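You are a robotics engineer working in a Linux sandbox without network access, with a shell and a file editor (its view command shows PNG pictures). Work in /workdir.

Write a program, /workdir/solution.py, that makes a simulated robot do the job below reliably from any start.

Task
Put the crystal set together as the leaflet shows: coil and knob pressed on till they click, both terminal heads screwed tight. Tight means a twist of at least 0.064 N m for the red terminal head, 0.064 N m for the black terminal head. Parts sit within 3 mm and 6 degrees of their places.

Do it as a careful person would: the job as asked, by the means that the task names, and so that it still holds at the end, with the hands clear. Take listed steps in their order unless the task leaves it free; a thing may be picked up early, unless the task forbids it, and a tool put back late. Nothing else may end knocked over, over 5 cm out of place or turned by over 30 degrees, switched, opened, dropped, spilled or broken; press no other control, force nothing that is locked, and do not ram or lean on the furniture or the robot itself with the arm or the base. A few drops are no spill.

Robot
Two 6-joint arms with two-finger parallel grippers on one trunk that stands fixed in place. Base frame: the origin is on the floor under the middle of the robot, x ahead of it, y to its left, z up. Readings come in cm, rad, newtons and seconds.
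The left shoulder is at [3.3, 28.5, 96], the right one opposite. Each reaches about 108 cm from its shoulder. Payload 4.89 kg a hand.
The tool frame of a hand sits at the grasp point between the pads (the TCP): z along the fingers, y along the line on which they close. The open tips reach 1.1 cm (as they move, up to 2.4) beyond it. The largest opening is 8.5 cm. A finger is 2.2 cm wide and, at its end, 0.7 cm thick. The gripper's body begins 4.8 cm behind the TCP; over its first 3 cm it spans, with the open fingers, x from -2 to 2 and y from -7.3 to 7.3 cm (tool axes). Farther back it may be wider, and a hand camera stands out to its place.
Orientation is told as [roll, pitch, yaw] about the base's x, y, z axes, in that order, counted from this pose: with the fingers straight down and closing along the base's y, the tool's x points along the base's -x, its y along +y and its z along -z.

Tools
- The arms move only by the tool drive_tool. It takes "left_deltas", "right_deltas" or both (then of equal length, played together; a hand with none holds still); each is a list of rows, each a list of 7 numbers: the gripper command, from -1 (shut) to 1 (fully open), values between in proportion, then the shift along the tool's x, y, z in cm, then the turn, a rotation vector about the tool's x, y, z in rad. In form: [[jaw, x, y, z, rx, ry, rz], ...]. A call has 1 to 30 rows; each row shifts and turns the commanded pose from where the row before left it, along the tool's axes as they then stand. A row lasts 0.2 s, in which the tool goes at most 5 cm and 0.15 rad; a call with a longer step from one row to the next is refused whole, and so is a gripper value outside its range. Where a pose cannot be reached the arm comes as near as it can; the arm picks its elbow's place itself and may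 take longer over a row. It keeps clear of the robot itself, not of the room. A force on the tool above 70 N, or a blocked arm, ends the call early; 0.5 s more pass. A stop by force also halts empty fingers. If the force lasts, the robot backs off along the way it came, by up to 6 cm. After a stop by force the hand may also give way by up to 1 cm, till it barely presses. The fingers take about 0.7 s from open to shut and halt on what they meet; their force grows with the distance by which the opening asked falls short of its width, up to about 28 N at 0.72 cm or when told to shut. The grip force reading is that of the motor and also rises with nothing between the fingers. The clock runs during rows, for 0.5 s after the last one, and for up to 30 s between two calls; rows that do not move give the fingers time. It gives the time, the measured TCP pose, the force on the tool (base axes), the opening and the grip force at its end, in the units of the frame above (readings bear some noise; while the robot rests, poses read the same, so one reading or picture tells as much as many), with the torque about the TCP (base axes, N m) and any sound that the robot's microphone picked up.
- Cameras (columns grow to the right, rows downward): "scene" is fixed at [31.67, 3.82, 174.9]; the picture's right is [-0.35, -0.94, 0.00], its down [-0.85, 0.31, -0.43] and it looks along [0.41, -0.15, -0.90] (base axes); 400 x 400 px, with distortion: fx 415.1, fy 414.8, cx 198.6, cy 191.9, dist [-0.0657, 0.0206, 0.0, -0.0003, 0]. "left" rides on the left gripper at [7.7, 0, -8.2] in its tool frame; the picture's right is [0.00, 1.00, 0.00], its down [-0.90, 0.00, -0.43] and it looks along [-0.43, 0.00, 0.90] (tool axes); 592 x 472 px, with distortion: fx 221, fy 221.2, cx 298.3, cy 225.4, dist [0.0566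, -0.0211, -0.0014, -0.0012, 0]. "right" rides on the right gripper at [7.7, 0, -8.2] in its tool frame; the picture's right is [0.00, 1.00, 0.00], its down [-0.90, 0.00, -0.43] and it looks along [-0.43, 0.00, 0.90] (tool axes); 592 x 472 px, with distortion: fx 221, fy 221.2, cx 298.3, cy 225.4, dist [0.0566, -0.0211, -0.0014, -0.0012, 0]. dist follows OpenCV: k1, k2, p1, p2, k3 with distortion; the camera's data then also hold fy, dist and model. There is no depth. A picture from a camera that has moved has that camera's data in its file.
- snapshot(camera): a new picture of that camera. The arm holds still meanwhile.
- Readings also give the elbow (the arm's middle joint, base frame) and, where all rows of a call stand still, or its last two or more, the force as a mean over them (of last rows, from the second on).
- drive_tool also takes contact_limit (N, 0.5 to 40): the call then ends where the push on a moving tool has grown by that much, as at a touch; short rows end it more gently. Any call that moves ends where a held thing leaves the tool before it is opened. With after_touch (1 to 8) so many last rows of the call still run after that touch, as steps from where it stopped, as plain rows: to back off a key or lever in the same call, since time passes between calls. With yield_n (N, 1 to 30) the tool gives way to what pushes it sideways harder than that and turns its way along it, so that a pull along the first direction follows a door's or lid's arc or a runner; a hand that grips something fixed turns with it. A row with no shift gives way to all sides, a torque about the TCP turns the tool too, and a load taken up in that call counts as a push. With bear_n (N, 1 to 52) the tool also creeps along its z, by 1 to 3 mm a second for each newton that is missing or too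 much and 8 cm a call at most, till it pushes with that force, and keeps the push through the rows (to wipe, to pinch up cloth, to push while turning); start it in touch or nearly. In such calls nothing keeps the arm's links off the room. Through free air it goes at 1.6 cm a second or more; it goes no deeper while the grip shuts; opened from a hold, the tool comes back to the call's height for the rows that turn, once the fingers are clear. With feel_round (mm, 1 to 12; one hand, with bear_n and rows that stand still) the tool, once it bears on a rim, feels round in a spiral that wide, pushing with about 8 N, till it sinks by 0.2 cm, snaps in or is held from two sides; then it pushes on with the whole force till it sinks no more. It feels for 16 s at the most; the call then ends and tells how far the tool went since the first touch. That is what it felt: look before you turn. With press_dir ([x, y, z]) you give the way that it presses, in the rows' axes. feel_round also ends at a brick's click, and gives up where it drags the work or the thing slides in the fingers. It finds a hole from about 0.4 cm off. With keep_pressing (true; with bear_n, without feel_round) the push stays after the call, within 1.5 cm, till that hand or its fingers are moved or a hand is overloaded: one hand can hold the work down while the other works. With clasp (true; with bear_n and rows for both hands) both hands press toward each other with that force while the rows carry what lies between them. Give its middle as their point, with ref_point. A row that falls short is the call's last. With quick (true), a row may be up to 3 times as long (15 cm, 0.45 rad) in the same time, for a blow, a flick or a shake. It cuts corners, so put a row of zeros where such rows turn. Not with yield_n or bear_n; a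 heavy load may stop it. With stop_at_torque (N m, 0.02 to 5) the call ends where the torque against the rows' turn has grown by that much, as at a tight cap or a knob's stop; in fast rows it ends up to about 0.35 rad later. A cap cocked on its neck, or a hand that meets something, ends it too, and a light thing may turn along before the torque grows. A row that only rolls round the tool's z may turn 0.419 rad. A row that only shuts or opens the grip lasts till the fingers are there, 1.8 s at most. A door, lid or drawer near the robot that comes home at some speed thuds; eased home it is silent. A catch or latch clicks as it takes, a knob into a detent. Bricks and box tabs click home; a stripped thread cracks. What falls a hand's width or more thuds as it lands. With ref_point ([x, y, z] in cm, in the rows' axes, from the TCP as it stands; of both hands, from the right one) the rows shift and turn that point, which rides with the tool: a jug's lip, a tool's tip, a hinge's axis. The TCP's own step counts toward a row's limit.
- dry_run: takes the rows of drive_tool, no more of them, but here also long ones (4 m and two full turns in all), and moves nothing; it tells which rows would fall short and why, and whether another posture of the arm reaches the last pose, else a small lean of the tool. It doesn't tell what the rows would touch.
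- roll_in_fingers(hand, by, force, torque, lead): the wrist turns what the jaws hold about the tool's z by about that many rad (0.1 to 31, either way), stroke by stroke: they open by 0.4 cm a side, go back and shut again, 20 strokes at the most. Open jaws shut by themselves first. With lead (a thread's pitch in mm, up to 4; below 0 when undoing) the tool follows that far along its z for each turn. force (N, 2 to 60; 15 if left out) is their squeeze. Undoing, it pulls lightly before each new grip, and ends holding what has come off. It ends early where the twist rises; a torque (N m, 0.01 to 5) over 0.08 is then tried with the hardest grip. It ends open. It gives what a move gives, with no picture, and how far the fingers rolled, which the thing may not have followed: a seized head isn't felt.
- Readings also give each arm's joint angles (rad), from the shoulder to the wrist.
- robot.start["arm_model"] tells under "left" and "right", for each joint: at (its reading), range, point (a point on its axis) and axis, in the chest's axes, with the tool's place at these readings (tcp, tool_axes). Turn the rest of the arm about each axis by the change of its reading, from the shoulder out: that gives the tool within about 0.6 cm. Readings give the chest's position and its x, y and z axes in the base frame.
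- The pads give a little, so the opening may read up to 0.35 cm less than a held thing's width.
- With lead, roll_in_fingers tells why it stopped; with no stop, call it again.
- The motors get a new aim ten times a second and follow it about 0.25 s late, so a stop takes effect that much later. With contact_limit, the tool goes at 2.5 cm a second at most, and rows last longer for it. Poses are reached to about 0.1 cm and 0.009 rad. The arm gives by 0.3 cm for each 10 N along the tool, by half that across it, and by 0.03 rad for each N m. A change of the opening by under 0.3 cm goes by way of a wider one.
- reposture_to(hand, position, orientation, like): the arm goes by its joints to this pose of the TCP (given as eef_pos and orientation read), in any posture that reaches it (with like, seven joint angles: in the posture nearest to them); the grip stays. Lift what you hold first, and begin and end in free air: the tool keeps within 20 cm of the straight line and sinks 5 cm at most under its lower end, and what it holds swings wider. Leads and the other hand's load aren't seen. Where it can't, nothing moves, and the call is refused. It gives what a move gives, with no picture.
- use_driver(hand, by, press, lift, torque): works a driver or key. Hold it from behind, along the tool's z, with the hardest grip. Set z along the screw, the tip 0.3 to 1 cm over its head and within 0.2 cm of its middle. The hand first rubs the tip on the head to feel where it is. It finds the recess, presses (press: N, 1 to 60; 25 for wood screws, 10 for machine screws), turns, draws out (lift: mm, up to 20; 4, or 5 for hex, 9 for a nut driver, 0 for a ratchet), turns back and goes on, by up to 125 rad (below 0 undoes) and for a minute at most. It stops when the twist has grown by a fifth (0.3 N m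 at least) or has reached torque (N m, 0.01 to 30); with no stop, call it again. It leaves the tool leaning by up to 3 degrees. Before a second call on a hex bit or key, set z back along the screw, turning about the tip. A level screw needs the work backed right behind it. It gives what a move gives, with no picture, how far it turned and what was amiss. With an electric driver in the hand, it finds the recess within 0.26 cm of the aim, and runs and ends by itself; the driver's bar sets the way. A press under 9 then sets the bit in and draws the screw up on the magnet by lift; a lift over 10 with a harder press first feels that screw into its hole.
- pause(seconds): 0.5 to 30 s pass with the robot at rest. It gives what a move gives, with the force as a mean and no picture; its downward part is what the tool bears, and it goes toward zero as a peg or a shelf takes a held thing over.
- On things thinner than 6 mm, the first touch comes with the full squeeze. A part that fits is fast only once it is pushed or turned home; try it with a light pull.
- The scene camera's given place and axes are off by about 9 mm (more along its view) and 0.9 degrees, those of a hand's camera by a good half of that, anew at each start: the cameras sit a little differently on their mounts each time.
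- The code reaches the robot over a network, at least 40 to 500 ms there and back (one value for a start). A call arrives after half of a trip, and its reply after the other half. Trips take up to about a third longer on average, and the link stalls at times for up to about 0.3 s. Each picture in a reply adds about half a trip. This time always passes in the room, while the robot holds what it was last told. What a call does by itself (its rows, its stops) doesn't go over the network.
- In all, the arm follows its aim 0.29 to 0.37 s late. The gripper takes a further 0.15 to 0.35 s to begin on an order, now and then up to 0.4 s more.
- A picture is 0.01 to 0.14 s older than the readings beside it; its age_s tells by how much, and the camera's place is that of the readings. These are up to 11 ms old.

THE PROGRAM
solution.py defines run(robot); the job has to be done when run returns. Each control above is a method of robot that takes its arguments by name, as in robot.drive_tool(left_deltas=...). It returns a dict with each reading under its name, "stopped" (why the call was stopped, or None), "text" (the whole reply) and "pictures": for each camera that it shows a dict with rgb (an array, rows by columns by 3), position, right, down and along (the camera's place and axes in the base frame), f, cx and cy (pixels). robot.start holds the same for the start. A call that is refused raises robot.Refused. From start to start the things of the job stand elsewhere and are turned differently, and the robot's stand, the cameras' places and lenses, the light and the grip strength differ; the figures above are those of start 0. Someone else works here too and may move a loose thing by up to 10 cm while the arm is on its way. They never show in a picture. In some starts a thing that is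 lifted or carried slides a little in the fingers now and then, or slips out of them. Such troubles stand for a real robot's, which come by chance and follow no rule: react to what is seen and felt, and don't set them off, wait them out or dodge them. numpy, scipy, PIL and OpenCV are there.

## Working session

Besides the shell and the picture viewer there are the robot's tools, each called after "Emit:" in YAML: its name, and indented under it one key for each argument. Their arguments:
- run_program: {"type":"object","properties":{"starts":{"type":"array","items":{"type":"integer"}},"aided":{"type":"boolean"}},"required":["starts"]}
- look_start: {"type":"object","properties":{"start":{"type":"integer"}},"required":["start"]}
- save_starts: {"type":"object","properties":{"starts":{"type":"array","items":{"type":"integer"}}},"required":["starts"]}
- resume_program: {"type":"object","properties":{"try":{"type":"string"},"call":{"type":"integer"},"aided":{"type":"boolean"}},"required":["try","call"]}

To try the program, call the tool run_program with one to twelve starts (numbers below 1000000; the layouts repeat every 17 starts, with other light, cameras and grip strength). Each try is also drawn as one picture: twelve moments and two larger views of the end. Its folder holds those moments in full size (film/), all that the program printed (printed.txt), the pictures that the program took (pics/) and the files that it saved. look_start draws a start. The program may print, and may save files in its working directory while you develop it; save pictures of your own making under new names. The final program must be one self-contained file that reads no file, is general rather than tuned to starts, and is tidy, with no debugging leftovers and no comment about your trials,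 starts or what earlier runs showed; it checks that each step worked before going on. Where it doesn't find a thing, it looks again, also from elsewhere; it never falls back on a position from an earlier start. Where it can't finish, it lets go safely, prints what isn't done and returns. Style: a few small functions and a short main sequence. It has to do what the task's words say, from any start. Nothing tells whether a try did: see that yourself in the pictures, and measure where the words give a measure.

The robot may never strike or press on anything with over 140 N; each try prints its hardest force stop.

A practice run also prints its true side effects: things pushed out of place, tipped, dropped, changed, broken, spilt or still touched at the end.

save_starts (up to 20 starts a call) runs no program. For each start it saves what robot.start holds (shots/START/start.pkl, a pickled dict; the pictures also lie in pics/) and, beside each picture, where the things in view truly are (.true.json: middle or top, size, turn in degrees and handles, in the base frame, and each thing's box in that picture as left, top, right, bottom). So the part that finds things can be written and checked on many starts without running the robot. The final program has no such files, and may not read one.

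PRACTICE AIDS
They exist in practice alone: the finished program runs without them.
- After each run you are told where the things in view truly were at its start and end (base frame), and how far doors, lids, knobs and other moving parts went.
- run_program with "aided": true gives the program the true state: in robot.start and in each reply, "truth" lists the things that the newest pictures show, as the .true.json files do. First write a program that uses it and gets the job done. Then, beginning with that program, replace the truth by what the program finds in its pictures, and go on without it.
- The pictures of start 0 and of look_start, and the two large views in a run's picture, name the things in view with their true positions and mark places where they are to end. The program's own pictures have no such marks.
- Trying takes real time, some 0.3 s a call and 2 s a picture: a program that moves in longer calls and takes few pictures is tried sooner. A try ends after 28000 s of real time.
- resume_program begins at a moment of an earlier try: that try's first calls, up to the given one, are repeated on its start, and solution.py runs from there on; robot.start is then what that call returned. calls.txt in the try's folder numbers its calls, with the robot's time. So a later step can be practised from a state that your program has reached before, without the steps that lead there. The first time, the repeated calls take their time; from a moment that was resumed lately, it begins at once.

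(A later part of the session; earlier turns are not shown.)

```bash
cd /workdir; ls; ls my; wc -l solution.py; grep -n "deep" my/plan.py | head -40
```

```text
my
pics
runs
shots
solution.py
start0
b1.py
b2.py
b3.py
b4.py
b5.py
b6.py
b7.py
ba0.py
ba1.py
bak1
bak2
bak3
bak4
build.sh
c1.py
c2.py
c3.py
c4.py
c5.py
cal.pkl
cal8.npy
cal8b.npy
cam.py
cases
cases.pkl
cases.py
cell.py
cupcheck.py
data.py
dev.py
e1.py
e2.py
e3.py
e4.py
e5.py
e6.py
e7.py
e8.py
ed.py
edges.py
ends.py
epilogue.py
fcases
fcases.py
find.py
first.pkl
fl
job.py
kit.py
last.py
leaf.png
lg
lib0.py
m1.py
mock.py
mont.py
motion.py
mt.py
plan.py
reach.py
rec.py
room.py
scenes.png
sh
stress.py
stress2.py
stress3.py
stress4.py
stuck.pkl
stuck2.pkl
t10.py
t11.py
t12.py
t13.py
t14.py
t15.py
t16.py
t17.py
t18.py
t19.py
t2.py
t20.py
t21.py
t22.py
t23.py
t24.py
t25.py
t26.py
t28.py
t29.py
t3.py
t30.py
t31.py
t32.py
t4.py
t5.py
t6.py
t7.py
t8.py
t9.py
t_plan.py
t_survey.py
truth.py
v.png
v2.png
vis0.py
1567 solution.py
34:        for roll, deep in product((0.0, 0.25, -0.25, 0.5, -0.5), (1.2, 0.0)):
35:            yield grip_at(4.0 - 3 * deep, centre, tool_axes(np.pi / 2, lean, roll), RING_WIDTH, beyond_axis=deep)
61:        return [grip_at(1.2 / deep, part.rim[1], tool_axes(0, lean), 2 * part.rim[0], deep)
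62:                for deep, lean in product((0.6, 0.25), TURNS)]
63:    flip, deep = Pose(UP * part.height, turn("x", np.pi)), 0.3 * part.width
64:    crosswise = [grip_at(2.0, np.mean(part.band), tool_axes(0, lean), part.width, deep)
66:    lengthwise = [grip_at(5.0, part.height / 2, tool_axes(0, np.pi / 2) @ turn("z", quarter), part.height, deep, across)
```

```bash
cd /workdir; sed -n 1,110p my/plan.py
```

```text
# ---------------------------------------------------------------- choosing grips

HOVER, OPENING, RUN_UP, SLOW_TURN = 3.2, 1.2, 2.2, 0.7
LEANS = (0.0, 0.2, 0.4, 0.55, 0.7, -0.2, -0.4, -0.6, -0.8, -0.95)
FEW_LEANS, QUARTERS = (0.0, 0.35, 0.7, 0.95, -0.35, -0.7, -0.95), (np.pi / 2, -np.pi / 2)

Grip = namedtuple("Grip", "cost tool width")
Move = namedtuple("Move", "cost side grip turned goal")


def grip_at(cost, height, R, width, beyond_axis=0.0, across=0.0):
    """A grip, in the part's frame, whose finger tips end that far beyond a point of the part's axis."""
    return Grip(cost, Pose(UP * height - R @ [across, 0, tip_length(width) - beyond_axis], R), width)


def round_grips(part):
    """Grips on a round part; the longer the line along which the pads touch it, the better."""
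    low, high = part.band
    for lean, across, lift in product(LEANS, (0.55, 0.0, -0.4), (0.2, 0.5, 1.1, 1.5)):
        slant = abs(math.sin(lean))
        height = low + lift + (1.1 - across) * slant
        touch = min(high - height, (1.1 + across) / max(slant, 0.3))
        if touch > 0.35 and (lean or not across):
            yield grip_at(3 / touch, height, tool_axes(0, lean), part.width, across=across * np.sign(lean))


def coil_grips():
    """Grips on the faces of the coil's top or across its ring; one that lies flat is taken with the pads' corners."""
    centre = COIL_SHAPE.frame.p[2]
    for lean in LEANS:
        yield grip_at(0.0, 8.15, tool_axes(0, lean), COIL.width, beyond_axis=2.0)
        for roll, deep in product((0.0, 0.25, -0.25, 0.5, -0.5), (1.2, 0.0)):
            yield grip_at(4.0 - 3 * deep, centre, tool_axes(np.pi / 2, lean, roll), RING_WIDTH, beyond_axis=deep)
        corner = (0.45 * math.cos(lean) - 1.1) * np.sign(lean)
        yield grip_at(6.0, centre, tool_axes(np.pi / 2, lean), RING_WIDTH, 0.45 * abs(math.sin(lean)), corner)


def flat_coil_grips():
    """Grips from one of the ring's faces, across the ring or on its wall, which stop short of what it lies on."""
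    places = [(2.0, yaw, RING_WIDTH) for yaw in (0.0, 0.4, -0.4)]
    places += [(4.0, yaw, WALL_WIDTH) for yaw in np.linspace(-0.4, np.pi + 0.4, 10)]
    for (cost, yaw, width), lean, quarter in product(places, FEW_LEANS, QUARTERS):
        corner = math.copysign(1.1, lean)
        grip = grip_at(cost + abs(lean), -0.45, tool_axes(0, lean), width, across=corner)
        place = COIL_SHAPE.frame.turned(yaw) @ Pose([(RING_WIDTH - width) / 2, 0, 0]).turned(quarter)
        yield grip._replace(tool=place @ grip.tool.shifted([-corner * math.cos(2 * lean), 0, 0]))


def grips(part):
    """Grips from the side of the part's top, the best first."""
    return sorted(coil_grips() if part is COIL else round_grips(part), key=itemgetter(0))


def laying_grips(part):
    """Grips from the side or from the foot, with which a part can only be laid down."""
    if part is COIL:
        return list(flat_coil_grips())
    if part in BRIMMED:
        return [grip_at(1.2 / deep, part.rim[1], tool_axes(0, lean), 2 * part.rim[0], deep)
                for deep, lean in product((0.6, 0.25), TURNS)]
    flip, deep = Pose(UP * part.height, turn("x", np.pi)), 0.3 * part.width
    crosswise = [grip_at(2.0, np.mean(part.band), tool_axes(0, lean), part.width, deep)
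                 for lean in (np.pi / 2, 1.2, -1.2, 1.9)]
    lengthwise = [grip_at(5.0, part.height / 2, tool_axes(0, np.pi / 2) @ turn("z", quarter), part.height, deep, across)
                  for quarter, across in product(QUARTERS, (0.0, 0.5, -0.5))]
    return crosswise + [grip._replace(tool=flip @ grip.tool) for grip in grips(part)] + lengthwise


def turns(part):
    """The turns about its axis that leave a part as it is."""
    return (0.0, np.pi) if part is COIL else TURNS


def effort(side, tool, width, blocks):
    """How awkward it is to come down to this tool pose and work the fingers there; infinite if it cannot be done."""
    if tool.tilt < 1.8 or not reaches(side, tool.shifted(UP * HOVER)):
        return np.inf
    arm, room = posture(side, tool), clearances(side, tool, width + OPENING, blocks)
    if room.min() < 0 or clearances(side, tool, width, blocks).min() < 0:
        return np.inf
    strain = 3 * (1 + tool.R[2, 2]) + 0.1 * abs(arm.wrist_angle) + 0.3 * max(arm.length - 77, 0)
    return strain + np.exp(-room / 0.5).sum() + 1.5 * hidden(tool.apply(2 * UP), tool.shifted(UP * HOVER), blocks)


def best_move(part, source, goals, ways, hands, blocks):
    """The easiest move to one of the goals with one of the ways to grip, or None. hands gives the cost of each."""
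    best = Move(np.inf, None, None, None, None)
    for grip, side in product(ways, hands):
        cost = grip.cost + hands[side]
        if cost < best.cost:
            taking, turned = min((effort(side, source.turned(angle) @ grip.tool, grip.width, blocks), angle)
                                 for angle in turns(part))
            if cost + taking < best.cost:
                putting, goal = best_goal(side, grip, goals, blocks)
                best = min(best, Move(cost + taking + putting, side, grip, turned, goal), key=itemgetter(0))
    return best if best.side else None


def best_goal(side, grip, goals, blocks):
    return min(((effort(side, goal @ grip.tool, grip.width, blocks), goal) for goal in goals), key=itemgetter(0))


def free_spots(part, near, board, blocks):
    """Three free spots of the board that both hands reach well."""
    spots = board.apply(grid(np.arange(-22, 23, 4.0), np.arange(-11.5, 10, 3.5), BOARD_Z).reshape(-1, 3))
    room = distances(spots, [one for one in blocks if one.top > BOARD_Z]).min(1) - part.rim[0]
    stretch = np.max([np.linalg.norm(spots - shoulder, axis=1) for shoulder in SHOULDER.values()], 0)
    merit = np.minimum(room, 6) - 0.15 * stretch.clip(88) - 0.05 * np.linalg.norm(spots - near, axis=1)
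```

```bash
cd /workdir; sed -n 110,220p my/plan.py; cat my/job.py
```

```text
    merit = np.minimum(room, 6) - 0.15 * stretch.clip(88) - 0.05 * np.linalg.norm(spots - near, axis=1)
    return spots[np.argsort(-merit)[:3]]


def standing_goals(part, spots):
    return [resting(part, spot, BOARD_Z, turn("z", yaw)) for spot, yaw in product(spots, TURNS)]


def lying_goals(part, tilt, spots, onward, ways, hands, blocks):
    """Poses with this tilt; if there are any, only those from which one of the ways to grip leads to an onward goal."""
    leaning = turn("x" if part is COIL else "y", tilt)
    poses = [resting(part, spot, BOARD_Z, turn("z", yaw) @ leaning) for spot, yaw in product(spots, TURNS)]
    usable = [(side, grip) for side, grip in product(hands, ways)
              if any(effort(side, goal @ grip.tool, grip.width, blocks) < 6 for goal in onward)]
    handy = [pose for pose in poses if any(effort(side, pose.turned(t) @ grip.tool, grip.width, blocks) < 6
                                           for (side, grip), t in product(usable, (0, np.pi)))]
    return [pose.turned(t) for pose, t in product(handy or poses, (0, np.pi))]


def slides(points, foot, blocks):
    """The shifts by which a body can slide without falling off anything, first those that give it the most room."""
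    walls = [one for one in blocks if one.top > foot[2] + 0.3]

    def room(shift):
        return distances(points + shift, walls).min()

    shifts = [turn("z", heading) @ [length, 0, 0] for heading, length in product(TURNS, (3, 6, 9, 13))]
    free = [shift for shift in shifts if distances(foot + shift + around(2.0), blocks).min(1).max() < 0.3
            and all(room(shift * share) > min(room(0), 0) - 0.1 for share in np.linspace(0.1, 1, 10))]
    return sorted(free, key=lambda shift: 0.2 * np.linalg.norm(shift) - min(room(shift), 5))


def best_nudge(part, pose, hands, blocks):
    """For a cramped part: the hand, the pose behind it from which the shut fingers push, and the part's shift."""
    points, with_part = pose.apply(body(part)), blocks + [part_block(part, pose)]
    foot = np.r_[middle(part, pose)[:2], points[:, 2].min()]
    pokes = [grip_at(0, 0.3 + 1.1 * abs(math.sin(lean)), tool_axes(yaw, lean), 0).tool
             for yaw, lean in product(TURNS, FEW_LEANS)]
    for aside, shift in product((0.0, 1.0, -1.0), slides(points, foot, blocks)):
        way = unit(shift)
        behind = foot - way * (((foot - points) @ way).max() + RUN_UP) + aside * np.cross(UP, way)
        options = [(effort(side, poke.shifted(behind), 0, with_part), side, poke.shifted(behind))
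                   for side, poke in product(hands, pokes)]
        for cost, side, tool in sorted(options, key=itemgetter(0)):
            if cost < np.inf and all(effort(side, step, 0, blocks) < np.inf
                                     for step in line(tool, tool.shifted(shift + way), 1.5)):
                return side, tool, shift
    raise Trouble(f"no hand can take the {part.name}")


def best_strokes(head, pose, hands, blocks):
    """The hand, grip and range of angles with which a terminal head is turned in the longest strokes."""
    options = []
    angles = np.arange(0, 4 * np.pi, np.pi / 24)
    for side, lean in product(hands, LEANS[:5]):
        grip = next(grip for grip in grips(head) if np.allclose(grip.tool.R, tool_axes(0, lean)))
        tools = [pose.turned(angle) @ grip.tool for angle in angles[:48]]
        free = [reaches(side, tool) and clearances(side, tool, grip.width + OPENING, blocks).min() > 0.4
                for tool in tools]
        for run_of_angles, in ndimage.find_objects(ndimage.label(free * 2)[0]):
            low, high = angles[run_of_angles][[0, -1]]
            if high - low > SLOW_TURN:
                options.append(((high - low - 0.3) * (1 - 0.2 * hands[side] - 0.5 * lean), side, grip, low, high))
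    if not options:
        raise Trouble(f"no hand can turn the {head.name}")
    return max(options, key=itemgetter(0))[1:]


# ---------------------------------------------------------------- handling parts

SETTLING = np.array([0.12, 0.08, 0.12, 0.01, 0.05, 0.01])


def plan(cell, part):
    """The move that takes the part home, or else one that stands it on a free spot, or lays it there, or None."""
    source, hands, blocks = cell.loose[part], cell.hands, cell.blocks(part)
    spots = free_spots(part, source.p, cell.board, blocks)
    goals, ways = [cell.home(part).turned(t) for t in turns(part)], grips(part)
    move = (source.tilt < 0.08 or part.holder) and best_move(part, source, goals, ways, hands, blocks)
    if not move and not part.holder:
        goals = standing_goals(part, spots)
        move = best_move(part, source, goals, ways, hands, blocks)
    for tilt in part.rests:
        if not move and source.tilt > tilt - 0.6:
            goals, ways = lying_goals(part, tilt, spots, goals, ways, hands, blocks), laying_grips(part)
            move = best_move(part, source, goals, ways, hands, blocks)
    return move


def check_held(cell, part, width):
    if abs(cell.arm.gap - width) > 0.3:
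        cell.held = None
        raise Trouble(f"the {part.name} is not in the hand")


def confirm(cell, part):
    """A last look at the part from over it, unless something hides it."""
    if not hidden(middle(part, cell.loose[part]), cell.arm.tool, cell.blocks(part)):
        edges, colour, cell.loose[part] = resight(cell, part, cell.loose[part], [cell.snapshot()])
        if edges < (0.3 if colour > 0.3 else PART_SURE):
            raise Trouble(f"the {part.name} has been moved")


def grasp(cell, part, move):
    """Closes the fingers on the part and notes how it sits between them."""
    arm, grip = cell.arm, move.grip
    cell.loose[part] = cell.loose[part].turned(move.turned)
    cell.travel((cell.loose[part] @ grip.tool).shifted(UP * HOVER), grip.width + OPENING)
    confirm(cell, part)
    tool = cell.loose[part] @ grip.tool
    if arm.go(tool.shifted(UP * 1.0), step=1.0, contact_limit=8) or arm.go(tool, step=0.5, still=1, contact_limit=8):
        raise Trouble(f"something is in the way of the {part.name}")
    landed = tool.step_to(arm.tool) * [1, 0, 1, 0, 0, 0]
    arm.set_gap(0)
    cell.held, cell.grip = part, grip._replace(tool=grip.tool.stepped(landed))
    cell.secured.discard(part)
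    check_held(cell, part, grip.width)
    view = cell.snapshot()
    cell.sitting = fit(part.shape, cell.grip.tool.inverse(), [view.within(view.tool)], SETTLING, FINELY)


def notice_slide(cell, view):
    """Corrects the grip if the view shows that the part has slid down between the pads; the tall coil also swings."""
    down, swings = view.tool.R.T @ -UP, cell.held is COIL
    pads = Pose([0, 0, 1.4], turn("y", math.atan2(down[0], down[2])))
    shape, views = cell.held.shape.placed(pads.inverse() @ cell.sitting), [view.within(view.tool @ pads)]
    guesses = [Pose(UP * drop, turn("y", swings * drop * swing)) for drop in (0, 0.4, 0.8) for swing in (0, -0.2, 0.2)]
    slides = [fit(shape, guess, views, [0.03, 0.02, 0.4, 0, 0.05 * swings, 0], FINELY) for guess in guesses]
    score, slide = max(((support(shape, slide, views), slide) for slide in slides), key=itemgetter(0))
    if slide.p[2] > 0.15 and score > support(shape, guesses[0], views) + 0.08:
        slide = pads @ slide @ pads.inverse()
        cell.grip, cell.sitting = cell.grip._replace(tool=cell.grip.tool @ slide.inverse()), slide @ cell.sitting


def carry(cell, goal):
    """Brings the held part over its goal and looks how it sits in the fingers. Returns that view."""
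    cell.arm.rise(HOVER)
    cell.travel((goal @ cell.grip.tool).shifted(UP * HOVER))
    check_held(cell, cell.held, cell.grip.width)
    view = cell.snapshot()
    notice_slide(cell, view)
    return view


def lower(cell, goal, depth=0.0):
    """Lowers the held part till it bears, feeling round if it stops on a rim. Returns how far it is left too high."""
    arm, tool = cell.arm, goal @ cell.grip.tool
    above = tool.shifted(UP * (depth + 0.4))
    if not arm.go(above, step=1.0, still=1, contact_limit=8):
        arm.go(above, still=1)
        arm.go(tool, step=0.15, still=1, touching=True, contact_limit=6)
    arm.press(5, [arm.aim] * 8)
    if depth and arm.tool.p[2] - tool.p[2] > depth - 0.35:
        arm.press(8, [arm.aim] * 2, feel_round=5)
    return arm.tool.p[2] - tool.p[2]


def release(cell, pose):
    part = cell.held
    cell.arm.set_gap(cell.grip.width + OPENING)
    cell.held, cell.loose[part] = None, pose
    cell.arm.rise(HOVER)


def set_down(cell, goal):
    carry(cell, goal)
    lower(cell, goal, cell.held.depth if cell.held.holder and goal.tilt < 0.1 else 0.0)
    release(cell, goal)


def insert(cell, goal):
    """Puts the held part into its place on the base and presses it on if it has to click."""
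    arm, part = cell.arm, cell.held
    on_base = cell.base.inverse() @ goal
    refit_base(cell, [carry(cell, goal)])
    goal, arm.clicks = cell.base @ on_base, 0
    if lower(cell, goal, part.depth) > part.depth - 0.3 and not arm.clicks:
        raise Trouble(f"the {part.name} does not find its seat")
    check_held(cell, part, cell.grip.width)
    if part.click_force:
        press_home(cell)
    elif part not in HEADS:
        cell.secured.add(part)
    release(cell, goal)


def press_home(cell):
    """Presses the held part on; if it does not click, once more and harder, with a slight rocking."""
    arm, part = cell.arm, cell.held
    arm.press(part.click_force, [arm.aim] * 10)
    if not arm.clicks:
        rocking = [arm.aim.shifted(shift) for shift in ring(0.2, 0)[:, :3]]
        arm.press(1.3 * part.click_force, 2 * rocking + [arm.aim] * 5)
    if arm.clicks:
        cell.secured.add(part)
    arm.press(2, [arm.aim] * 8)


def press_again(cell):
    """Sets the held part straight, which sits in its place but has not clicked, and presses it on."""
    arm, homes = cell.arm, [cell.home(cell.held).turned(angle) for angle in turns(cell.held)]
    goal = min(homes, key=lambda home: abs(wrap(home.yaw - cell.held_pose.yaw)))
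    tool, arm.clicks = goal @ cell.grip.tool, 0
    arm.press(4, line(arm.aim, Pose([*tool.p[:2], arm.aim.p[2]], tool.R), step=0.1))
    press_home(cell)
    release(cell, goal)


def nudge(cell, part):
    """Pushes a part that no hand can take gently to where it has more room."""
    side, tool, shift = best_nudge(part, cell.loose[part], cell.hands, cell.blocks(part))
    use_hand(cell, side)
    cell.travel(tool.shifted(UP * HOVER), gap=0.4)
    confirm(cell, part)
    if cell.arm.go(tool, step=0.5, contact_limit=6):
        raise Trouble(f"something is in the way of the {part.name}")
    cell.arm.go(tool.shifted(shift + unit(shift)), step=0.3, touching=True, contact_limit=6)
    cell.loose[part] = cell.loose[part].shifted(shift)
    cell.arm.rise(HOVER)


def let_go(cell):
    """Frees the hand after trouble: a part that it still holds is put back where it was taken from."""
    arm = cell.arm
    if cell.held and abs(arm.gap - cell.grip.width) < 0.3:
        return set_down(cell, cell.loose[cell.held])
    cell.held = None
    arm.set_gap(max(arm.gap_asked, min(arm.gap + OPENING, FULL_GAP)))
    arm.rise(HOVER)


# ---------------------------------------------------------------- the terminal heads

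TIGHT = 0.11    # N m; the 0.064 asked for, with a margin for the noise of the readings


def angles_between(start, end, step):
    return np.linspace(start, end, math.ceil(abs(end - start) / step) + 1)


def stroke(cell, head, hold, start, end, step):
    """Turns the head with a light grip, as far as it runs freely. Returns whether the twist rose."""
    cell.arm.set_gap(head.width - 0.32)
    check_held(cell, head, head.width)
    return cell.arm.drive([hold(a) for a in angles_between(start, end, step)], touching=True, stop_at_torque=0.07)


def tighten(cell, head, hold, start):
    """Turns the head in small steps with a firm grip. Returns whether the twist measured has become enough."""
    arm, twists = cell.arm, [0.0]
    arm.set_gap(head.width - 0.7)
    for angle in angles_between(start, start - SLOW_TURN, 0.05)[1:]:
        arm.drive([hold(angle)], touching=True)
        twists.append(arm.twist(cell.home(head).p))
        if np.mean(twists[-2:]) > TIGHT:
            return True
    return False


def screw_tight(cell, head):
    """Runs the head down its post stroke by stroke, then tightens it."""
    side, grip, low, high = best_strokes(head, Pose(cell.home(head, screwed=True).p), cell.hands, cell.blocks(head))
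    use_hand(cell, side)
    arm, angle, step = cell.arm, (low + high) / 2, 0.39 if grip.tool.R[2, 2] < -0.999 else 0.14

    def hold(at):
        return Pose(cell.home(head, screwed=True).p).turned(at) @ grip.tool

    cell.travel(within_reach(side, hold(angle).shifted(UP * HOVER)), grip.width + OPENING)
    refit_base(cell, [cell.snapshot()])
    if arm.go(hold(angle), step=1.0, contact_limit=8):
        raise Trouble(f"something is in the way of the {head.name}")
    free_strokes, resists = math.ceil(THREAD_TURN / (high - low)), False
    for count in range(1, free_strokes + 8):
        arm.drive([hold(a) for a in angles_between(angle, high, step)])
        arm.go(hold(high))
        if resists and tighten(cell, head, hold, high):
            cell.secured.add(head)
            arm.set_gap(grip.width + OPENING)
            return arm.rise(HOVER)
        resists = stroke(cell, head, hold, high - SLOW_TURN * resists, low, step) or count >= free_strokes
        angle = (low + high) / 2 + wrap((arm.tool @ grip.tool.inverse()).yaw - (low + high) / 2)
        arm.set_gap(grip.width + OPENING)
    raise Trouble(f"the {head.name} does not get tight")


# ---------------------------------------------------------------- the job

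ATTEMPTS = 16


def move_on(cell, part, placed):
    """Takes the part to its place, or to where that is easier."""
    move = plan(cell, part)
    if not move:
        return nudge(cell, part)
    use_hand(cell, move.side)
    grasp(cell, part, move)
    if placed and part.click_force:
        press_again(cell)
    elif np.isclose(move.goal.p[2], part.home[2]):
        insert(cell, move.goal)
    else:
        set_down(cell, move.goal)


def advance(cell, part):
    """Looks at a part and takes the next step for it. Returns whether it was felt and is seen to be done."""
    if part not in cell.loose:
        survey(cell)
    move = not at_home(cell, part, cell.loose[part]) and plan(cell, part)
    use_hand(cell, move.side if move else cell.arm.side)
    examine(cell, part)
    placed = at_home(cell, part, cell.loose[part])
    if placed and part in cell.secured:
        return True
    if placed and part in HEADS:
        screw_tight(cell, part)
    else:
        move_on(cell, part, placed)
    return False


def put_on(cell, part):
    troubled = False
    for _ in range(ATTEMPTS):
        try:
            if troubled:
                let_go(cell)
                cell.forget(part)
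                troubled = False
            if advance(cell, part):
                cell.fitted.append(part)
                del cell.loose[part]
                return
        except Trouble as trouble:
            print(f"Trying again: {trouble}.")
            troubled = True
    raise Trouble(f"the {part.name} could not be put on")


def look_over(cell):
    """Looks at the whole set. Returns the parts that no longer show in their places; the cup is hidden by then."""
    views = sight_base(cell)
    doubtful = [part for part in cell.fitted
                if part is not CUP and resight(cell, part, cell.home(part), views)[0] < 0.3]
    for part in doubtful:
        cell.fitted.remove(part)
        cell.loose[part] = cell.home(part)
    return doubtful


def run(robot):
    cell = Cell(robot)
    try:
        get_bearings(cell)
        for part in LEAFLET_ORDER:
            put_on(cell, part)
        for part in look_over(cell):
            put_on(cell, part)
        print("The crystal set is put together.")
    except Trouble as trouble:
        missing = [part.name for part in LEAFLET_ORDER if part not in cell.fitted]
        print(f"Stopped: {trouble}. Not done: {', '.join(missing) or 'the last check'}.")
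        with suppress(Trouble):
            let_go(cell)
    with suppress(Trouble):
        cell.park()
```

```bash
cd /workdir; cat my/cell.py; cat my/build.sh
```

```text
# ---------------------------------------------------------------- the robot at the table

PARKED = {"left": Pose([35, 52, 112], FINGERS_DOWN), "right": Pose([35, -52, 112], FINGERS_DOWN)}


class Cell:
    """The robot and what it knows of the things on the table. One arm works, the other stays parked."""

    def __init__(self, robot):
        self.robot = robot
        self.arms = {side: Arm(robot, side) for side in SHOULDER}
        self.arm = self.arms["right"]
        self.mounts = {camera: np.zeros(6) for camera in ("scene", *SHOULDER)}
        self.calibrated = set()
        self.board = self.base = None
        self.loose = {}         # the last known pose of each part that is not yet in its place
        self.secured = set()    # the parts that the hand has felt home: seated, clicked or screwed tight
        self.fitted = []        # those that were then seen in their places
        self.misses = []        # parts and the spots from which they could not be put on
        self.surveys, self.first_survey = 0, None
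        self.held = self.grip = None
        self.sitting = None     # the held part's pose in tool axes, as the camera showed it

    def home(self, part, screwed=False):
        screwed = part in HEADS and (screwed or part in self.secured)
        return self.base @ Pose(part.home - UP * THREAD_LENGTH * screwed)

    def forget(self, part):
        """Gives up the part's pose, so that it is sought again."""
        if part in self.loose:
            self.misses.append((part, middle(part, self.loose.pop(part))))

    def places(self, but=None):
        places = {**self.loose, **{part: self.home(part) for part in self.fitted}}
        return {part: pose for part, pose in places.items() if part not in (but, self.held)}

    def blocks(self, but=None):
        """What is in the hand's way; until the things are found, all the room that they may take."""
        if self.board is None:
            return [block(Pose([0, 0, 0]), 120, 0, 50, 99, 95.0)]
        if not self.loose and not self.fitted:
            coil = part_block(COIL, self.board @ Pose(COIL.holder))
            return surroundings(self.board) + [block(self.board, 0, 0, *BOARD_HALF, 82.0), coil]
        parts = [part_block(part, pose) for part, pose in self.places(but).items()]
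        return surroundings(self.board) + base_blocks(self.base) + parts

    def cover(self, but=None):
        """The shapes that may hide something from the camera."""
        held = [(self.held.shape, self.held_pose)] if self.held else []
        return [(part.shape, pose) for part, pose in self.places(but).items()] + held

    @property
    def held_pose(self):
        return self.arm.tool @ self.grip.tool.inverse()

    @property
    def hands(self):
        """What it costs to use each hand. Where an arm is parked over the board, the other has no room to work."""
        over = [side for side in SHOULDER if beyond(self.board, BOARD_HALF, PARKED[side].p) < 12]
        return {side: 0.0 if side == self.arm.side else 1.0 for side in over or SHOULDER}

    def heading(self, point):
        x, y, _ = point - SHOULDER[self.arm.side]
        return math.atan2(y, x)

    def travel(self, goal, gap=None, tolerance=1.5):
        """Takes the hand to the goal, high enough to pass over loose parts wherever they are."""
        arm = self.arm
        load = self.grip.tool.inverse().apply(body(self.held)) if self.held else ()
        blocks = self.blocks() + [block(Pose([0, 0, 0]), 0, 0, 199, 199, BOARD_Z + TUBE.height)]
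        poses = route(arm.side, arm.aim, goal, gap or arm.gap_asked, blocks, load)
        if arm.drive(poses, gap):
            raise Trouble(arm.reply["stopped"])
        if np.linalg.norm(arm.tool.p - goal.p) > tolerance:
            raise Trouble("the arm did not get there")

    def park(self):
        self.travel(PARKED[self.arm.side])

    def snapshot(self):
        side = self.arm.side
        return View(self.robot.snapshot(camera=side)["pictures"][side], self.mounts[side], self.arm.gap)

    def look_from(self, tool):
        self.travel(tool, tolerance=15)
        return self.snapshot()

    def look(self, target, yaw, distance, but=None, slant=0.0):
        arm = self.arm
        return self.look_from(viewpoint(arm.side, target, yaw, slant, distance, arm.gap_asked, self.blocks(but)))


# ---------------------------------------------------------------- looking

SURVEY = ((18, -11, 0.0), (0, -11, 0.0), (-18, -11, 0.0), (-18, 8, -0.8), (0, 8, 0.0), (18, 8, 0.8))
SEARCH_ORDER = (RED_HEAD, COIL, KNOB, CAP, BLACK_HEAD, CUP, TUBE)
BASE_SEEN, PART_SURE, PART_SEEN = 0.45, 0.55, 0.42

Survey = namedtuple("Survey", "side views base")


def get_bearings(cell):
    """Finds the board and parks both arms. If the board does not show at first, it looks again with the arms away."""
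    views = [View(picture, cell.mounts[camera], None if camera == "scene" else FULL_GAP)
             for camera, picture in cell.robot.start["pictures"].items()]
    for side in SHOULDER:
        cell.arm = cell.arms[side]
        cell.park()
    views.append(View(cell.robot.snapshot(camera="scene")["pictures"]["scene"], cell.mounts["scene"]))
    cell.board = find_board(views)
    for y in (-35, 0, 25):
        if cell.board is None:
            cell.travel(Pose([60, y, 115], tool_axes(0, 0.5)))
            views.append(cell.snapshot())
            cell.board = find_board(views)
    if cell.board is None:
        raise Trouble("the board is not to be seen")
    if cell.arm.side not in cell.hands:
        cell.park()
        cell.arm = cell.arms["left"]


def sight_base(cell, far_views=()):
    """Three close views fix the base's pose and, the first time, how this hand's camera is mounted."""
    centre, side = cell.base.p + UP * PANEL_Z, cell.arm.side
    views = [cell.look(centre, cell.heading(centre) + turned, far) for turned, far in ((1.4, 19), (0, 25), (-1.4, 19))]
    score, base, mount = fit_base(cell.base, [*views, *far_views], cell.cover(), float(side not in cell.calibrated))
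    if score < BASE_SEEN:
        raise Trouble("the base is not where it was")
    cell.base, cell.mounts[side][:] = base, mount
    cell.calibrated.add(side)
    return views


def refit_base(cell, views):
    """Corrects the base's pose from close views."""
    base = fit(BASE, cell.base, views, SLIDING / 3, (6, 4, 3, 2, 1.5, 1.5), cell.cover())
    if support(BASE, base, views, cell.cover()) < BASE_SEEN - 0.1:
        raise Trouble("the base is not where it was")
    cell.base = base


def use_hand(cell, side):
    if side != cell.arm.side:
        cell.park()
        cell.arm = cell.arms[side]
    if side not in cell.calibrated:
        sight_base(cell)


def floors(cell, spot):
    """The heights on which a thing may rest near this spot."""
    on_base, on_board = beyond(cell.base, BASE_HALF, spot), beyond(cell.board, BOARD_HALF, spot)
    levels = ((PANEL_Z, on_base < 0.5), (BOARD_Z, on_base > -0.5 and on_board < 1), (TABLE_Z, on_board > -1))
    return [height for height, possible in levels if possible]


def seats(cell, part):
    """The frames in which the part sits on the base or in its holder."""
    screwed = [cell.home(part, screwed=True)] if part in HEADS else []
    return [cell.home(part), *screwed] + ([cell.board @ Pose(part.holder)] if part.holder else [])


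def footings(cell, part, spot):
    """The frames near this spot in which the part may stand."""
    return [seat for seat in seats(cell, part) if np.linalg.norm((seat.p - spot)[:2]) < 3] + [
        Pose([*spot[:2], floor], cell.board.R) for floor in floors(cell, spot)]


def overview(cell):
    """Views of the whole board: the first survey's once more, to see what has changed, and some from other sides."""
    first = cell.first_survey
    cell.arm.rise(max(BOARD_Z + 16 - cell.arm.aim.p[2], 0))
    if first:
        use_hand(cell, first.side)
    cell.arm.set_gap(FULL_GAP)
    views = [cell.look_from(view.tool) for view in first.views] if first else []
    yaw = cell.board.yaw + np.pi / 2 + (0.0, -0.7, 0.7)[cell.surveys % 3]
    cell.surveys += 1
    return views + [cell.look(cell.board.apply([x, y, BOARD_Z]), yaw + turned, 26) for x, y, turned in SURVEY]


def survey(cell):
    """Looks over the whole board and finds the base and the loose parts."""
    views = overview(cell)
    base = find_base(views, cell.board)
    if base is None:
        raise Trouble("the base is not to be seen")
    cell.base = base
    sight_base(cell, nearest_views(views, base.p + UP * PANEL_Z, 2))
    cell.board = fit(BOARD, find_board(views) or cell.board, views, SLIDING, (6, 4, 3, 2))
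    cell.loose = {part: pose for part, pose in cell.loose.items() if still_there(cell, part, pose, views)}
    for part in SEARCH_ORDER:
        if part not in cell.places():
            cell.loose[part] = likeliest_pose(cell, part, views)
    cell.first_survey = cell.first_survey or Survey(cell.arm.side, views, cell.base)


def resight(cell, part, pose, views):
    """How well the views bear out the part's edges and its colour close to this pose, and its pose there."""
    cover = cell.cover(part)
    pose = fit(part.shape, pose, views, SLIDING * [0.2, 0.2, 0, 0, 0, 0], FINELY, cover)
    return support(part.shape, pose, views, cover), colour_share(part, pose, views), pose


def still_there(cell, part, pose, views):
    edges, colour, _ = resight(cell, part, pose, nearest_views(views, pose.p))
    return edges > PART_SEEN - 0.08 and colour > 0.4


def likeliest_pose(cell, part, views):
    """Where the part most likely is, as if it stood there. Only a close look tells whether it has fallen over."""
    taken = [part_block(other, pose) for other, pose in cell.places().items()]
    area, options = SearchArea(cell.board, cell.base), []
    for merit, spot in area.spots(part, views, cell.first_survey, taken, seats(cell, part)):
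        close_views = nearest_views(views, spot + UP * BOARD_Z)
        score, pose = standing_pose(part, footings(cell, part, spot), close_views, cell.cover())
        misses = sum(other is part and np.linalg.norm((spot - missed)[:2]) < 2 for other, missed in cell.misses)
        pose = pose if score > PART_SEEN else pose.shifted((spot - pose.p) * [1, 1, 0])
        options.append((merit + 4 * score ** 3 - 0.3 * misses, pose))
    return max(options, key=itemgetter(0))[1]


def at_home(cell, part, pose):
    """Whether this pose is the part's place. One that a click or a tight thread holds need only be seen near it."""
    x, y, z = middle(part, pose) - middle(part, cell.home(part))
    held_fast = part.click_force or part in HEADS and part in cell.secured
    shift, tilt = (0.9, 0.2) if held_fast else (0.3, 0.1)
    return math.hypot(x, y, max(z, 0)) < shift and pose.tilt < tilt


def examine(cell, part):
    """Looks closely at a part from two sides, or from five if it does not plainly stand upright."""
    spot = middle(part, cell.loose[part])
    heading = cell.heading(spot) + (0.0, 0.5, -0.5)[len(cell.misses) % 3]
    views = [cell.look(spot, heading + turned, 19, part) for turned in (-0.7, 0.8)]
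    if beyond(cell.base, BASE_HALF, spot) < 0:
        refit_base(cell, views)
    frames, cover = footings(cell, part, spot), cell.cover(part)
    score, pose = standing_pose(part, frames, views, cover)
    tested_by_hand = at_home(cell, part, pose) and (part in HEADS or part.click_force and part in cell.secured)
    if score < (PART_SEEN if tested_by_hand else PART_SURE):
        views += [cell.look(spot, heading + turned, 20, part, slant=0.45) for turned in (2.2, 0.0, -2.2)]
        heights = [frame.p[2] for frame in frames] if part in BRIMMED else floors(cell, spot)
        fallen_score, fallen = fallen_pose(part, spot, heights, views, cover, cell.loose[part])
        score, pose = standing_pose(part, frames, views, cover)
        if fallen_score > score + 0.05 and not upturned(part, fallen, views):
            score, pose = fallen_score, fallen
    if score + 0.04 * at_home(cell, part, pose) < PART_SEEN or colour_share(part, pose, views) < 0.3:
        raise Trouble(f"the {part.name} is not where it was expected")
    cell.loose[part] = pose
#!/bin/sh
cd /workdir/my
cat motion.py cam.py edges.py kit.py find.py room.py plan.py cell.py job.py > ../solution.py
[ -n "$1" ] && cat epilogue.py >> ../solution.py
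case "$1" in stress*) cat $1.py >> ../solution.py;; esac
python3 -m py_compile ../solution.py; rm -rf ../__pycache__; wc -l ../solution.py
```

```bash
cd /workdir; ls runs | tail -60 | tr '\n' ' '; echo; f=$(ls -d runs/029_*261*); ls $f; grep -n "coil" $f/log.txt | head -30; cat my/epilogue.py | head -70
```

```text
019_start75 019_start77 019_start78 019_start79 020_start80 020_start87 020_start88 020_start91 020_start95 021_start105 021_start108 021_start110 021_start115 022_start120 022_start122 022_start123 022_start126 022_start130 022_start133 023_start204 023_start205 023_start206 023_start208 023_start209 023_start211 023_start213 023_start214 023_start216 023_start217 023_start219 023_start220 024_start221 024_start224 024_start227 024_start229 024_start232 024_start235 025_start306 025_start307 025_start309 025_start311 025_start313 025_start315 025_start316 025_start318 025_start319 025_start320 025_start321 025_start322 026_start238 026_start241 026_start246 027_start308 027_start310 028_start239 028_start244 028_start251 029_start256 029_start261 029_start263 
calls.txt
film
film.png
log.txt
pics
printed.txt
rec.pkl
solution.py
174:  33.3 >> likeliest_pose (1.9s) coil mid [93.68 -3.89 81.22] foot z 75.40 tilt 0 yaw -45 TRUE [93.7, -3.9, 79.8] yaw -45.0 tilt 0 z [75.4, 84.2] (t=33.3)
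671: 154.3 >> resight (0.0s) coil 0.65 1.00
818: 226.9 >> resight (0.0s) coil 0.60 1.00
1279: 279.8 >> plan (0.0s) coil right cost 0.98 grip 0.40 w 5.97 [1.57 0.40 0.00] [-0.00 -0.28 6.47] goal [75.70 12.85 79.90] tilt 0.0
1293: 299.6 >> standing_pose (0.2s) 0.72 coil mid [93.68 -3.85 81.22] foot z 75.40 tilt 0 yaw -45
1295: 299.6 >> examine (0.3s) coil mid [93.68 -3.85 81.22] foot z 75.40 tilt 0 yaw -45 TRUE [93.7, -3.9, 79.8] yaw -45.0 tilt 0 z [75.4, 84.2] (t=299.6) home [75.70 12.85 85.72]
1296: 299.6 >> plan (0.0s) coil right cost 0.98 grip 0.40 w 5.97 [1.57 0.40 0.00] [-0.00 -0.28 6.47] goal [75.70 12.85 79.90] tilt 0.0
1299: 302.1 >> resight (0.0s) coil 0.68 1.00
1304: 307.5 >> grasp (0.1s) coil mid [93.71 -3.82 81.22] foot z 75.40 tilt 0 yaw -45
1307: 311.7 !! DROP coil 1 6
1420: 357.0 >> likeliest_pose (3.3s) coil mid [93.60 -3.86 81.22] foot z 75.40 tilt 0 yaw -45 TRUE [93.6, -3.9, 79.8] yaw -45.0 tilt 0 z [75.4, 84.2] (t=357.0)
1421: 357.0 >> plan (0.0s) coil right cost 0.99 grip 0.40 w 5.97 [1.57 0.40 0.00] [-0.00 -0.28 6.47] goal [75.69 12.83 79.90] tilt 0.0
1435: 368.9 >> standing_pose (0.2s) 0.70 coil mid [93.62 -3.84 81.22] foot z 75.40 tilt 0 yaw -45
1437: 368.9 >> examine (0.3s) coil mid [93.62 -3.84 81.22] foot z 75.40 tilt 0 yaw -45 TRUE [93.6, -3.9, 79.8] yaw -45.0 tilt 0 z [75.4, 84.2] (t=368.9) home [75.69 12.83 85.72]
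1438: 368.9 >> plan (0.0s) coil right cost 0.99 grip 0.40 w 5.97 [1.57 0.40 0.00] [-0.00 -0.28 6.47] goal [75.69 12.83 79.90] tilt 0.0
1441: 371.5 >> resight (0.0s) coil 0.66 1.00
1446: 376.8 >> grasp (0.1s) coil mid [93.64 -3.85 81.22] foot z 75.40 tilt 0 yaw -45
1449: 380.6 !! DROP coil 1 6
1564: 425.4 >> likeliest_pose (3.3s) coil mid [87.48 -8.55 80.92] foot z 75.10 tilt 0 yaw -43 TRUE [89.7, -7.6, 76.5] yaw -53.0 tilt 99 z [74.9, 78.0] (t=425.4)
1565: 425.4 >> plan (0.0s) coil right cost 0.63 grip 0.00 w 1.37 [0.00 0.20 0.00] [-0.09 0.00 8.57] goal [75.70 12.82 79.90] tilt 0.0
1577: 437.3 >> standing_pose (0.1s) 0.12 coil mid [87.66 -9.12 80.92] foot z 75.10 tilt 0 yaw -43
1800: 450.2 >> fallen_pose (3.6s) 0.64 coil mid [88.56 -8.39 76.23] foot z 77.33 tilt 101 yaw 127
1808: 450.2 >> standing_pose (0.3s) 0.11 coil mid [87.63 -9.12 80.92] foot z 75.10 tilt 0 yaw -45
1810: 450.2 >> examine (4.5s) coil mid [88.56 -8.39 76.23] foot z 77.33 tilt 101 yaw 127 TRUE [89.7, -7.6, 76.5] yaw -53.0 tilt 99 z [74.9, 78.0] (t=450.2) home [75.70 12.82 85.72]
1814: 459.2 >> resight (0.0s) coil 0.54 1.00
1819: 463.8 >> grasp (0.1s) coil mid [88.63 -8.39 76.23] foot z 77.33 tilt 101 yaw 127
1827: 476.1 >> lower (0.0s) coil off [0.06 -0.04 0.06]
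1830: 479.5 >> plan (0.0s) coil right cost 6.75 grip 4.00 w 5.97 [1.57 -0.95 0.00] [0.00 1.55 6.93] goal [75.70 12.82 79.90] tilt 0.0
1842: 485.0 >> standing_pose (0.1s) 0.10 coil mid [59.80 6.29 80.92] foot z 75.10 tilt 0 yaw -50
2065: 497.1 >> fallen_pose (3.5s) 0.61 coil mid [59.71 6.89 75.85] foot z 75.90 tilt 90 yaw 149


# ================= DEV ONLY
import sys, time, traceback, pickle
_run = run
_NAMES = {'red terminal head': RED_HEAD, 'black terminal head': BLACK_HEAD, 'cream skirted knob': KNOB, 'crystal cup': CUP,
          'glass tube': TUBE, 'whisker cap': CAP, 'green ring coil': COIL}
_S = dict(t=0, truth={}, cell=None, n=0, pics=0, rec=[])
_LOG = open('log.txt', 'w')
def _f(v, n=2): return '[' + ' '.join(f'{x:.{n}f}' for x in np.ravel(v)) + ']'
def log(*a): print(f"{_S['t']:6.1f}", *a, file=_LOG, flush=True)
def _tr(name):
    t = _S['truth'].get(name)
    return '' if not t else f"TRUE {t['centre']} yaw {t['yaw']} tilt {t['tilt']} z {t['foot_top_z']} (t={t['t']})"
def _tp(part): return _tr([n for n, p in _NAMES.items() if p is part][0])
def _stack():
    f, out = sys._getframe(2), []
    while f and len(out) < 3:
        n = f.f_code.co_name
        if n not in ('drive', 'go', 'wrapped', '<listcomp>', '<genexpr>', 'play', 'call', '_stack', 'snapshot', 'look_from'): out.append(n)
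        f = f.f_back
    return '<'.join(out)
class _Proxy:
    def __init__(s, r):
        s.r, s.start, s.Refused = r, r.start, r.Refused
    def __getattr__(s, name):
        def call(**k):
            r = getattr(s.r, name)(**k); _S['t'] = r.get('time_s', _S['t']); _S['n'] += 1
            c = _S['cell']; h = c.arm.side
            if name == 'snapshot':
                for t in r.get('truth', []) or []: _S['truth'][t['name']] = dict(t, t=_S['t'])
                p = dict(r['pictures'][k['camera']]); p['png'] = cv2.imencode('.png', p.pop('rgb'))[1].tobytes()
                _S['rec'].append(dict(cam=k['camera'], pic=p, t=_S['t'], where=_stack(), gap=c.arm.gap, truth=r.get('truth'), mount=c.mounts[k['camera']].copy(),
                    held=c.held and c.held.name, grip=c.held and (c.grip.tool.p, c.grip.tool.R), base=c.base and (c.base.p, c.base.R), board=c.board and (c.board.p, c.board.R),
                    places={p.name: (q.p, q.R) for p, q in c.places().items()}))
                log(f"#{_S['n']} snap {len(_S['rec'])-1}", _stack(), ('held ' + _f(middle(c.held, c.held_pose)) + ' ' + _tp(c.held)) if c.held else '')
            else:
                o = {a: (round(float(b), 2) if np.isscalar(b) else '') for a, b in k.items() if 'deltas' not in a}
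                x = [l[:150] for l in r['text'].split('\n') if not l.startswith(('left_', 'left j', 'right_', 'right j', 'chest', 'time_s', 'truth'))]
                log(f"#{_S['n']}", h[0], _stack(), len(k.get(h + '_deltas', [])), o or '', _f(r[h + '_eef_pos']), _f(r[h + '_orientation']), 'F', _f(r[h + '_force'], 1),
                    'T', _f(r[h + '_wrist_torque']), 'gap', r[h + '_finger_gap'], r[h + '_grasp_force'], *x)
            return r
        return call
def _wrap(name, after):
    f = globals()[name]
    def wrapped(*a, **k):
        t = time.process_time()
        try: r = f(*a, **k)
        except Trouble as e:
            log('!! TROUBLE in', name, e); raise
        try: m = after(r, *a, **k)
        except Exception as e: m = 'LOGERR ' + repr(e)
        if m is not None: log('>>', name, f'({time.process_time()-t:.1f}s)', m)
        return r
    globals()[name] = wrapped
def _pose(part, p): return f"{part.name} mid {_f(middle(part, p))} foot z {p.p[2]:.2f} tilt {math.degrees(p.tilt):.0f} yaw {math.degrees(p.yaw):.0f}"
def _base(c): return f"{_f(c.base.p[:2])} {math.degrees(c.base.yaw):.1f} {_tr('crystal set')}"
def _in(n): return any(f.function == n for f in __import__('inspect').stack(0))
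_wrap('standing_pose', lambda r, part, *a, **k: None if _in('survey') else f'{r[0]:.2f} ' + _pose(part, r[1]))
_wrap('fallen_pose', lambda r, part, *a, **k: f'{r[0]:.2f} ' + _pose(part, r[1]))
_wrap('colour_share', lambda r, *a: None if sys._getframe(2).f_code.co_name == 'resight' else f'{r:.2f}')
_wrap('support', lambda r, *a: None if sys._getframe(2).f_code.co_name in ('<genexpr>', 'fit_base', 'resight', 'notice_slide') else f'{r:.2f}')
_wrap('likeliest_pose', lambda r, c, part, v: _pose(part, r) + ' ' + _tp(part))
_wrap('examine', lambda r, c, part: _pose(part, c.loose[part]) + ' ' + _tp(part) + ' home ' + _f(middle(part, c.home(part))))
_wrap('sight_base', lambda r, c, *a: _base(c) + ' mount ' + _f(c.mounts[c.arm.side], 3))
_wrap('refit_base', lambda r, c, v: _base(c))
_wrap('plan', lambda r, c, part: 'NONE' if not r else f"{part.name} {r.side} cost {r.cost:.2f} grip {r.grip.cost:.2f} w {r.grip.width} {_f(tool_angles(r.grip.tool.R))} {_f(r.grip.tool.p)} goal {_f(r.goal.p)} tilt {r.goal.tilt:.1f}")
_wrap('best_strokes', lambda r, *a: f"{r[0]} lean {tool_angles(r[1].tool.R)[1]:.2f} span {r[3]-r[2]:.2f}")
_wrap('grasp', lambda r, c, part, m: _pose(part, c.loose[part]))
_wrap('lower', lambda r, c, goal, *a: f"{c.held.name} off {_f(c.held_pose.p - goal.p)}")
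```

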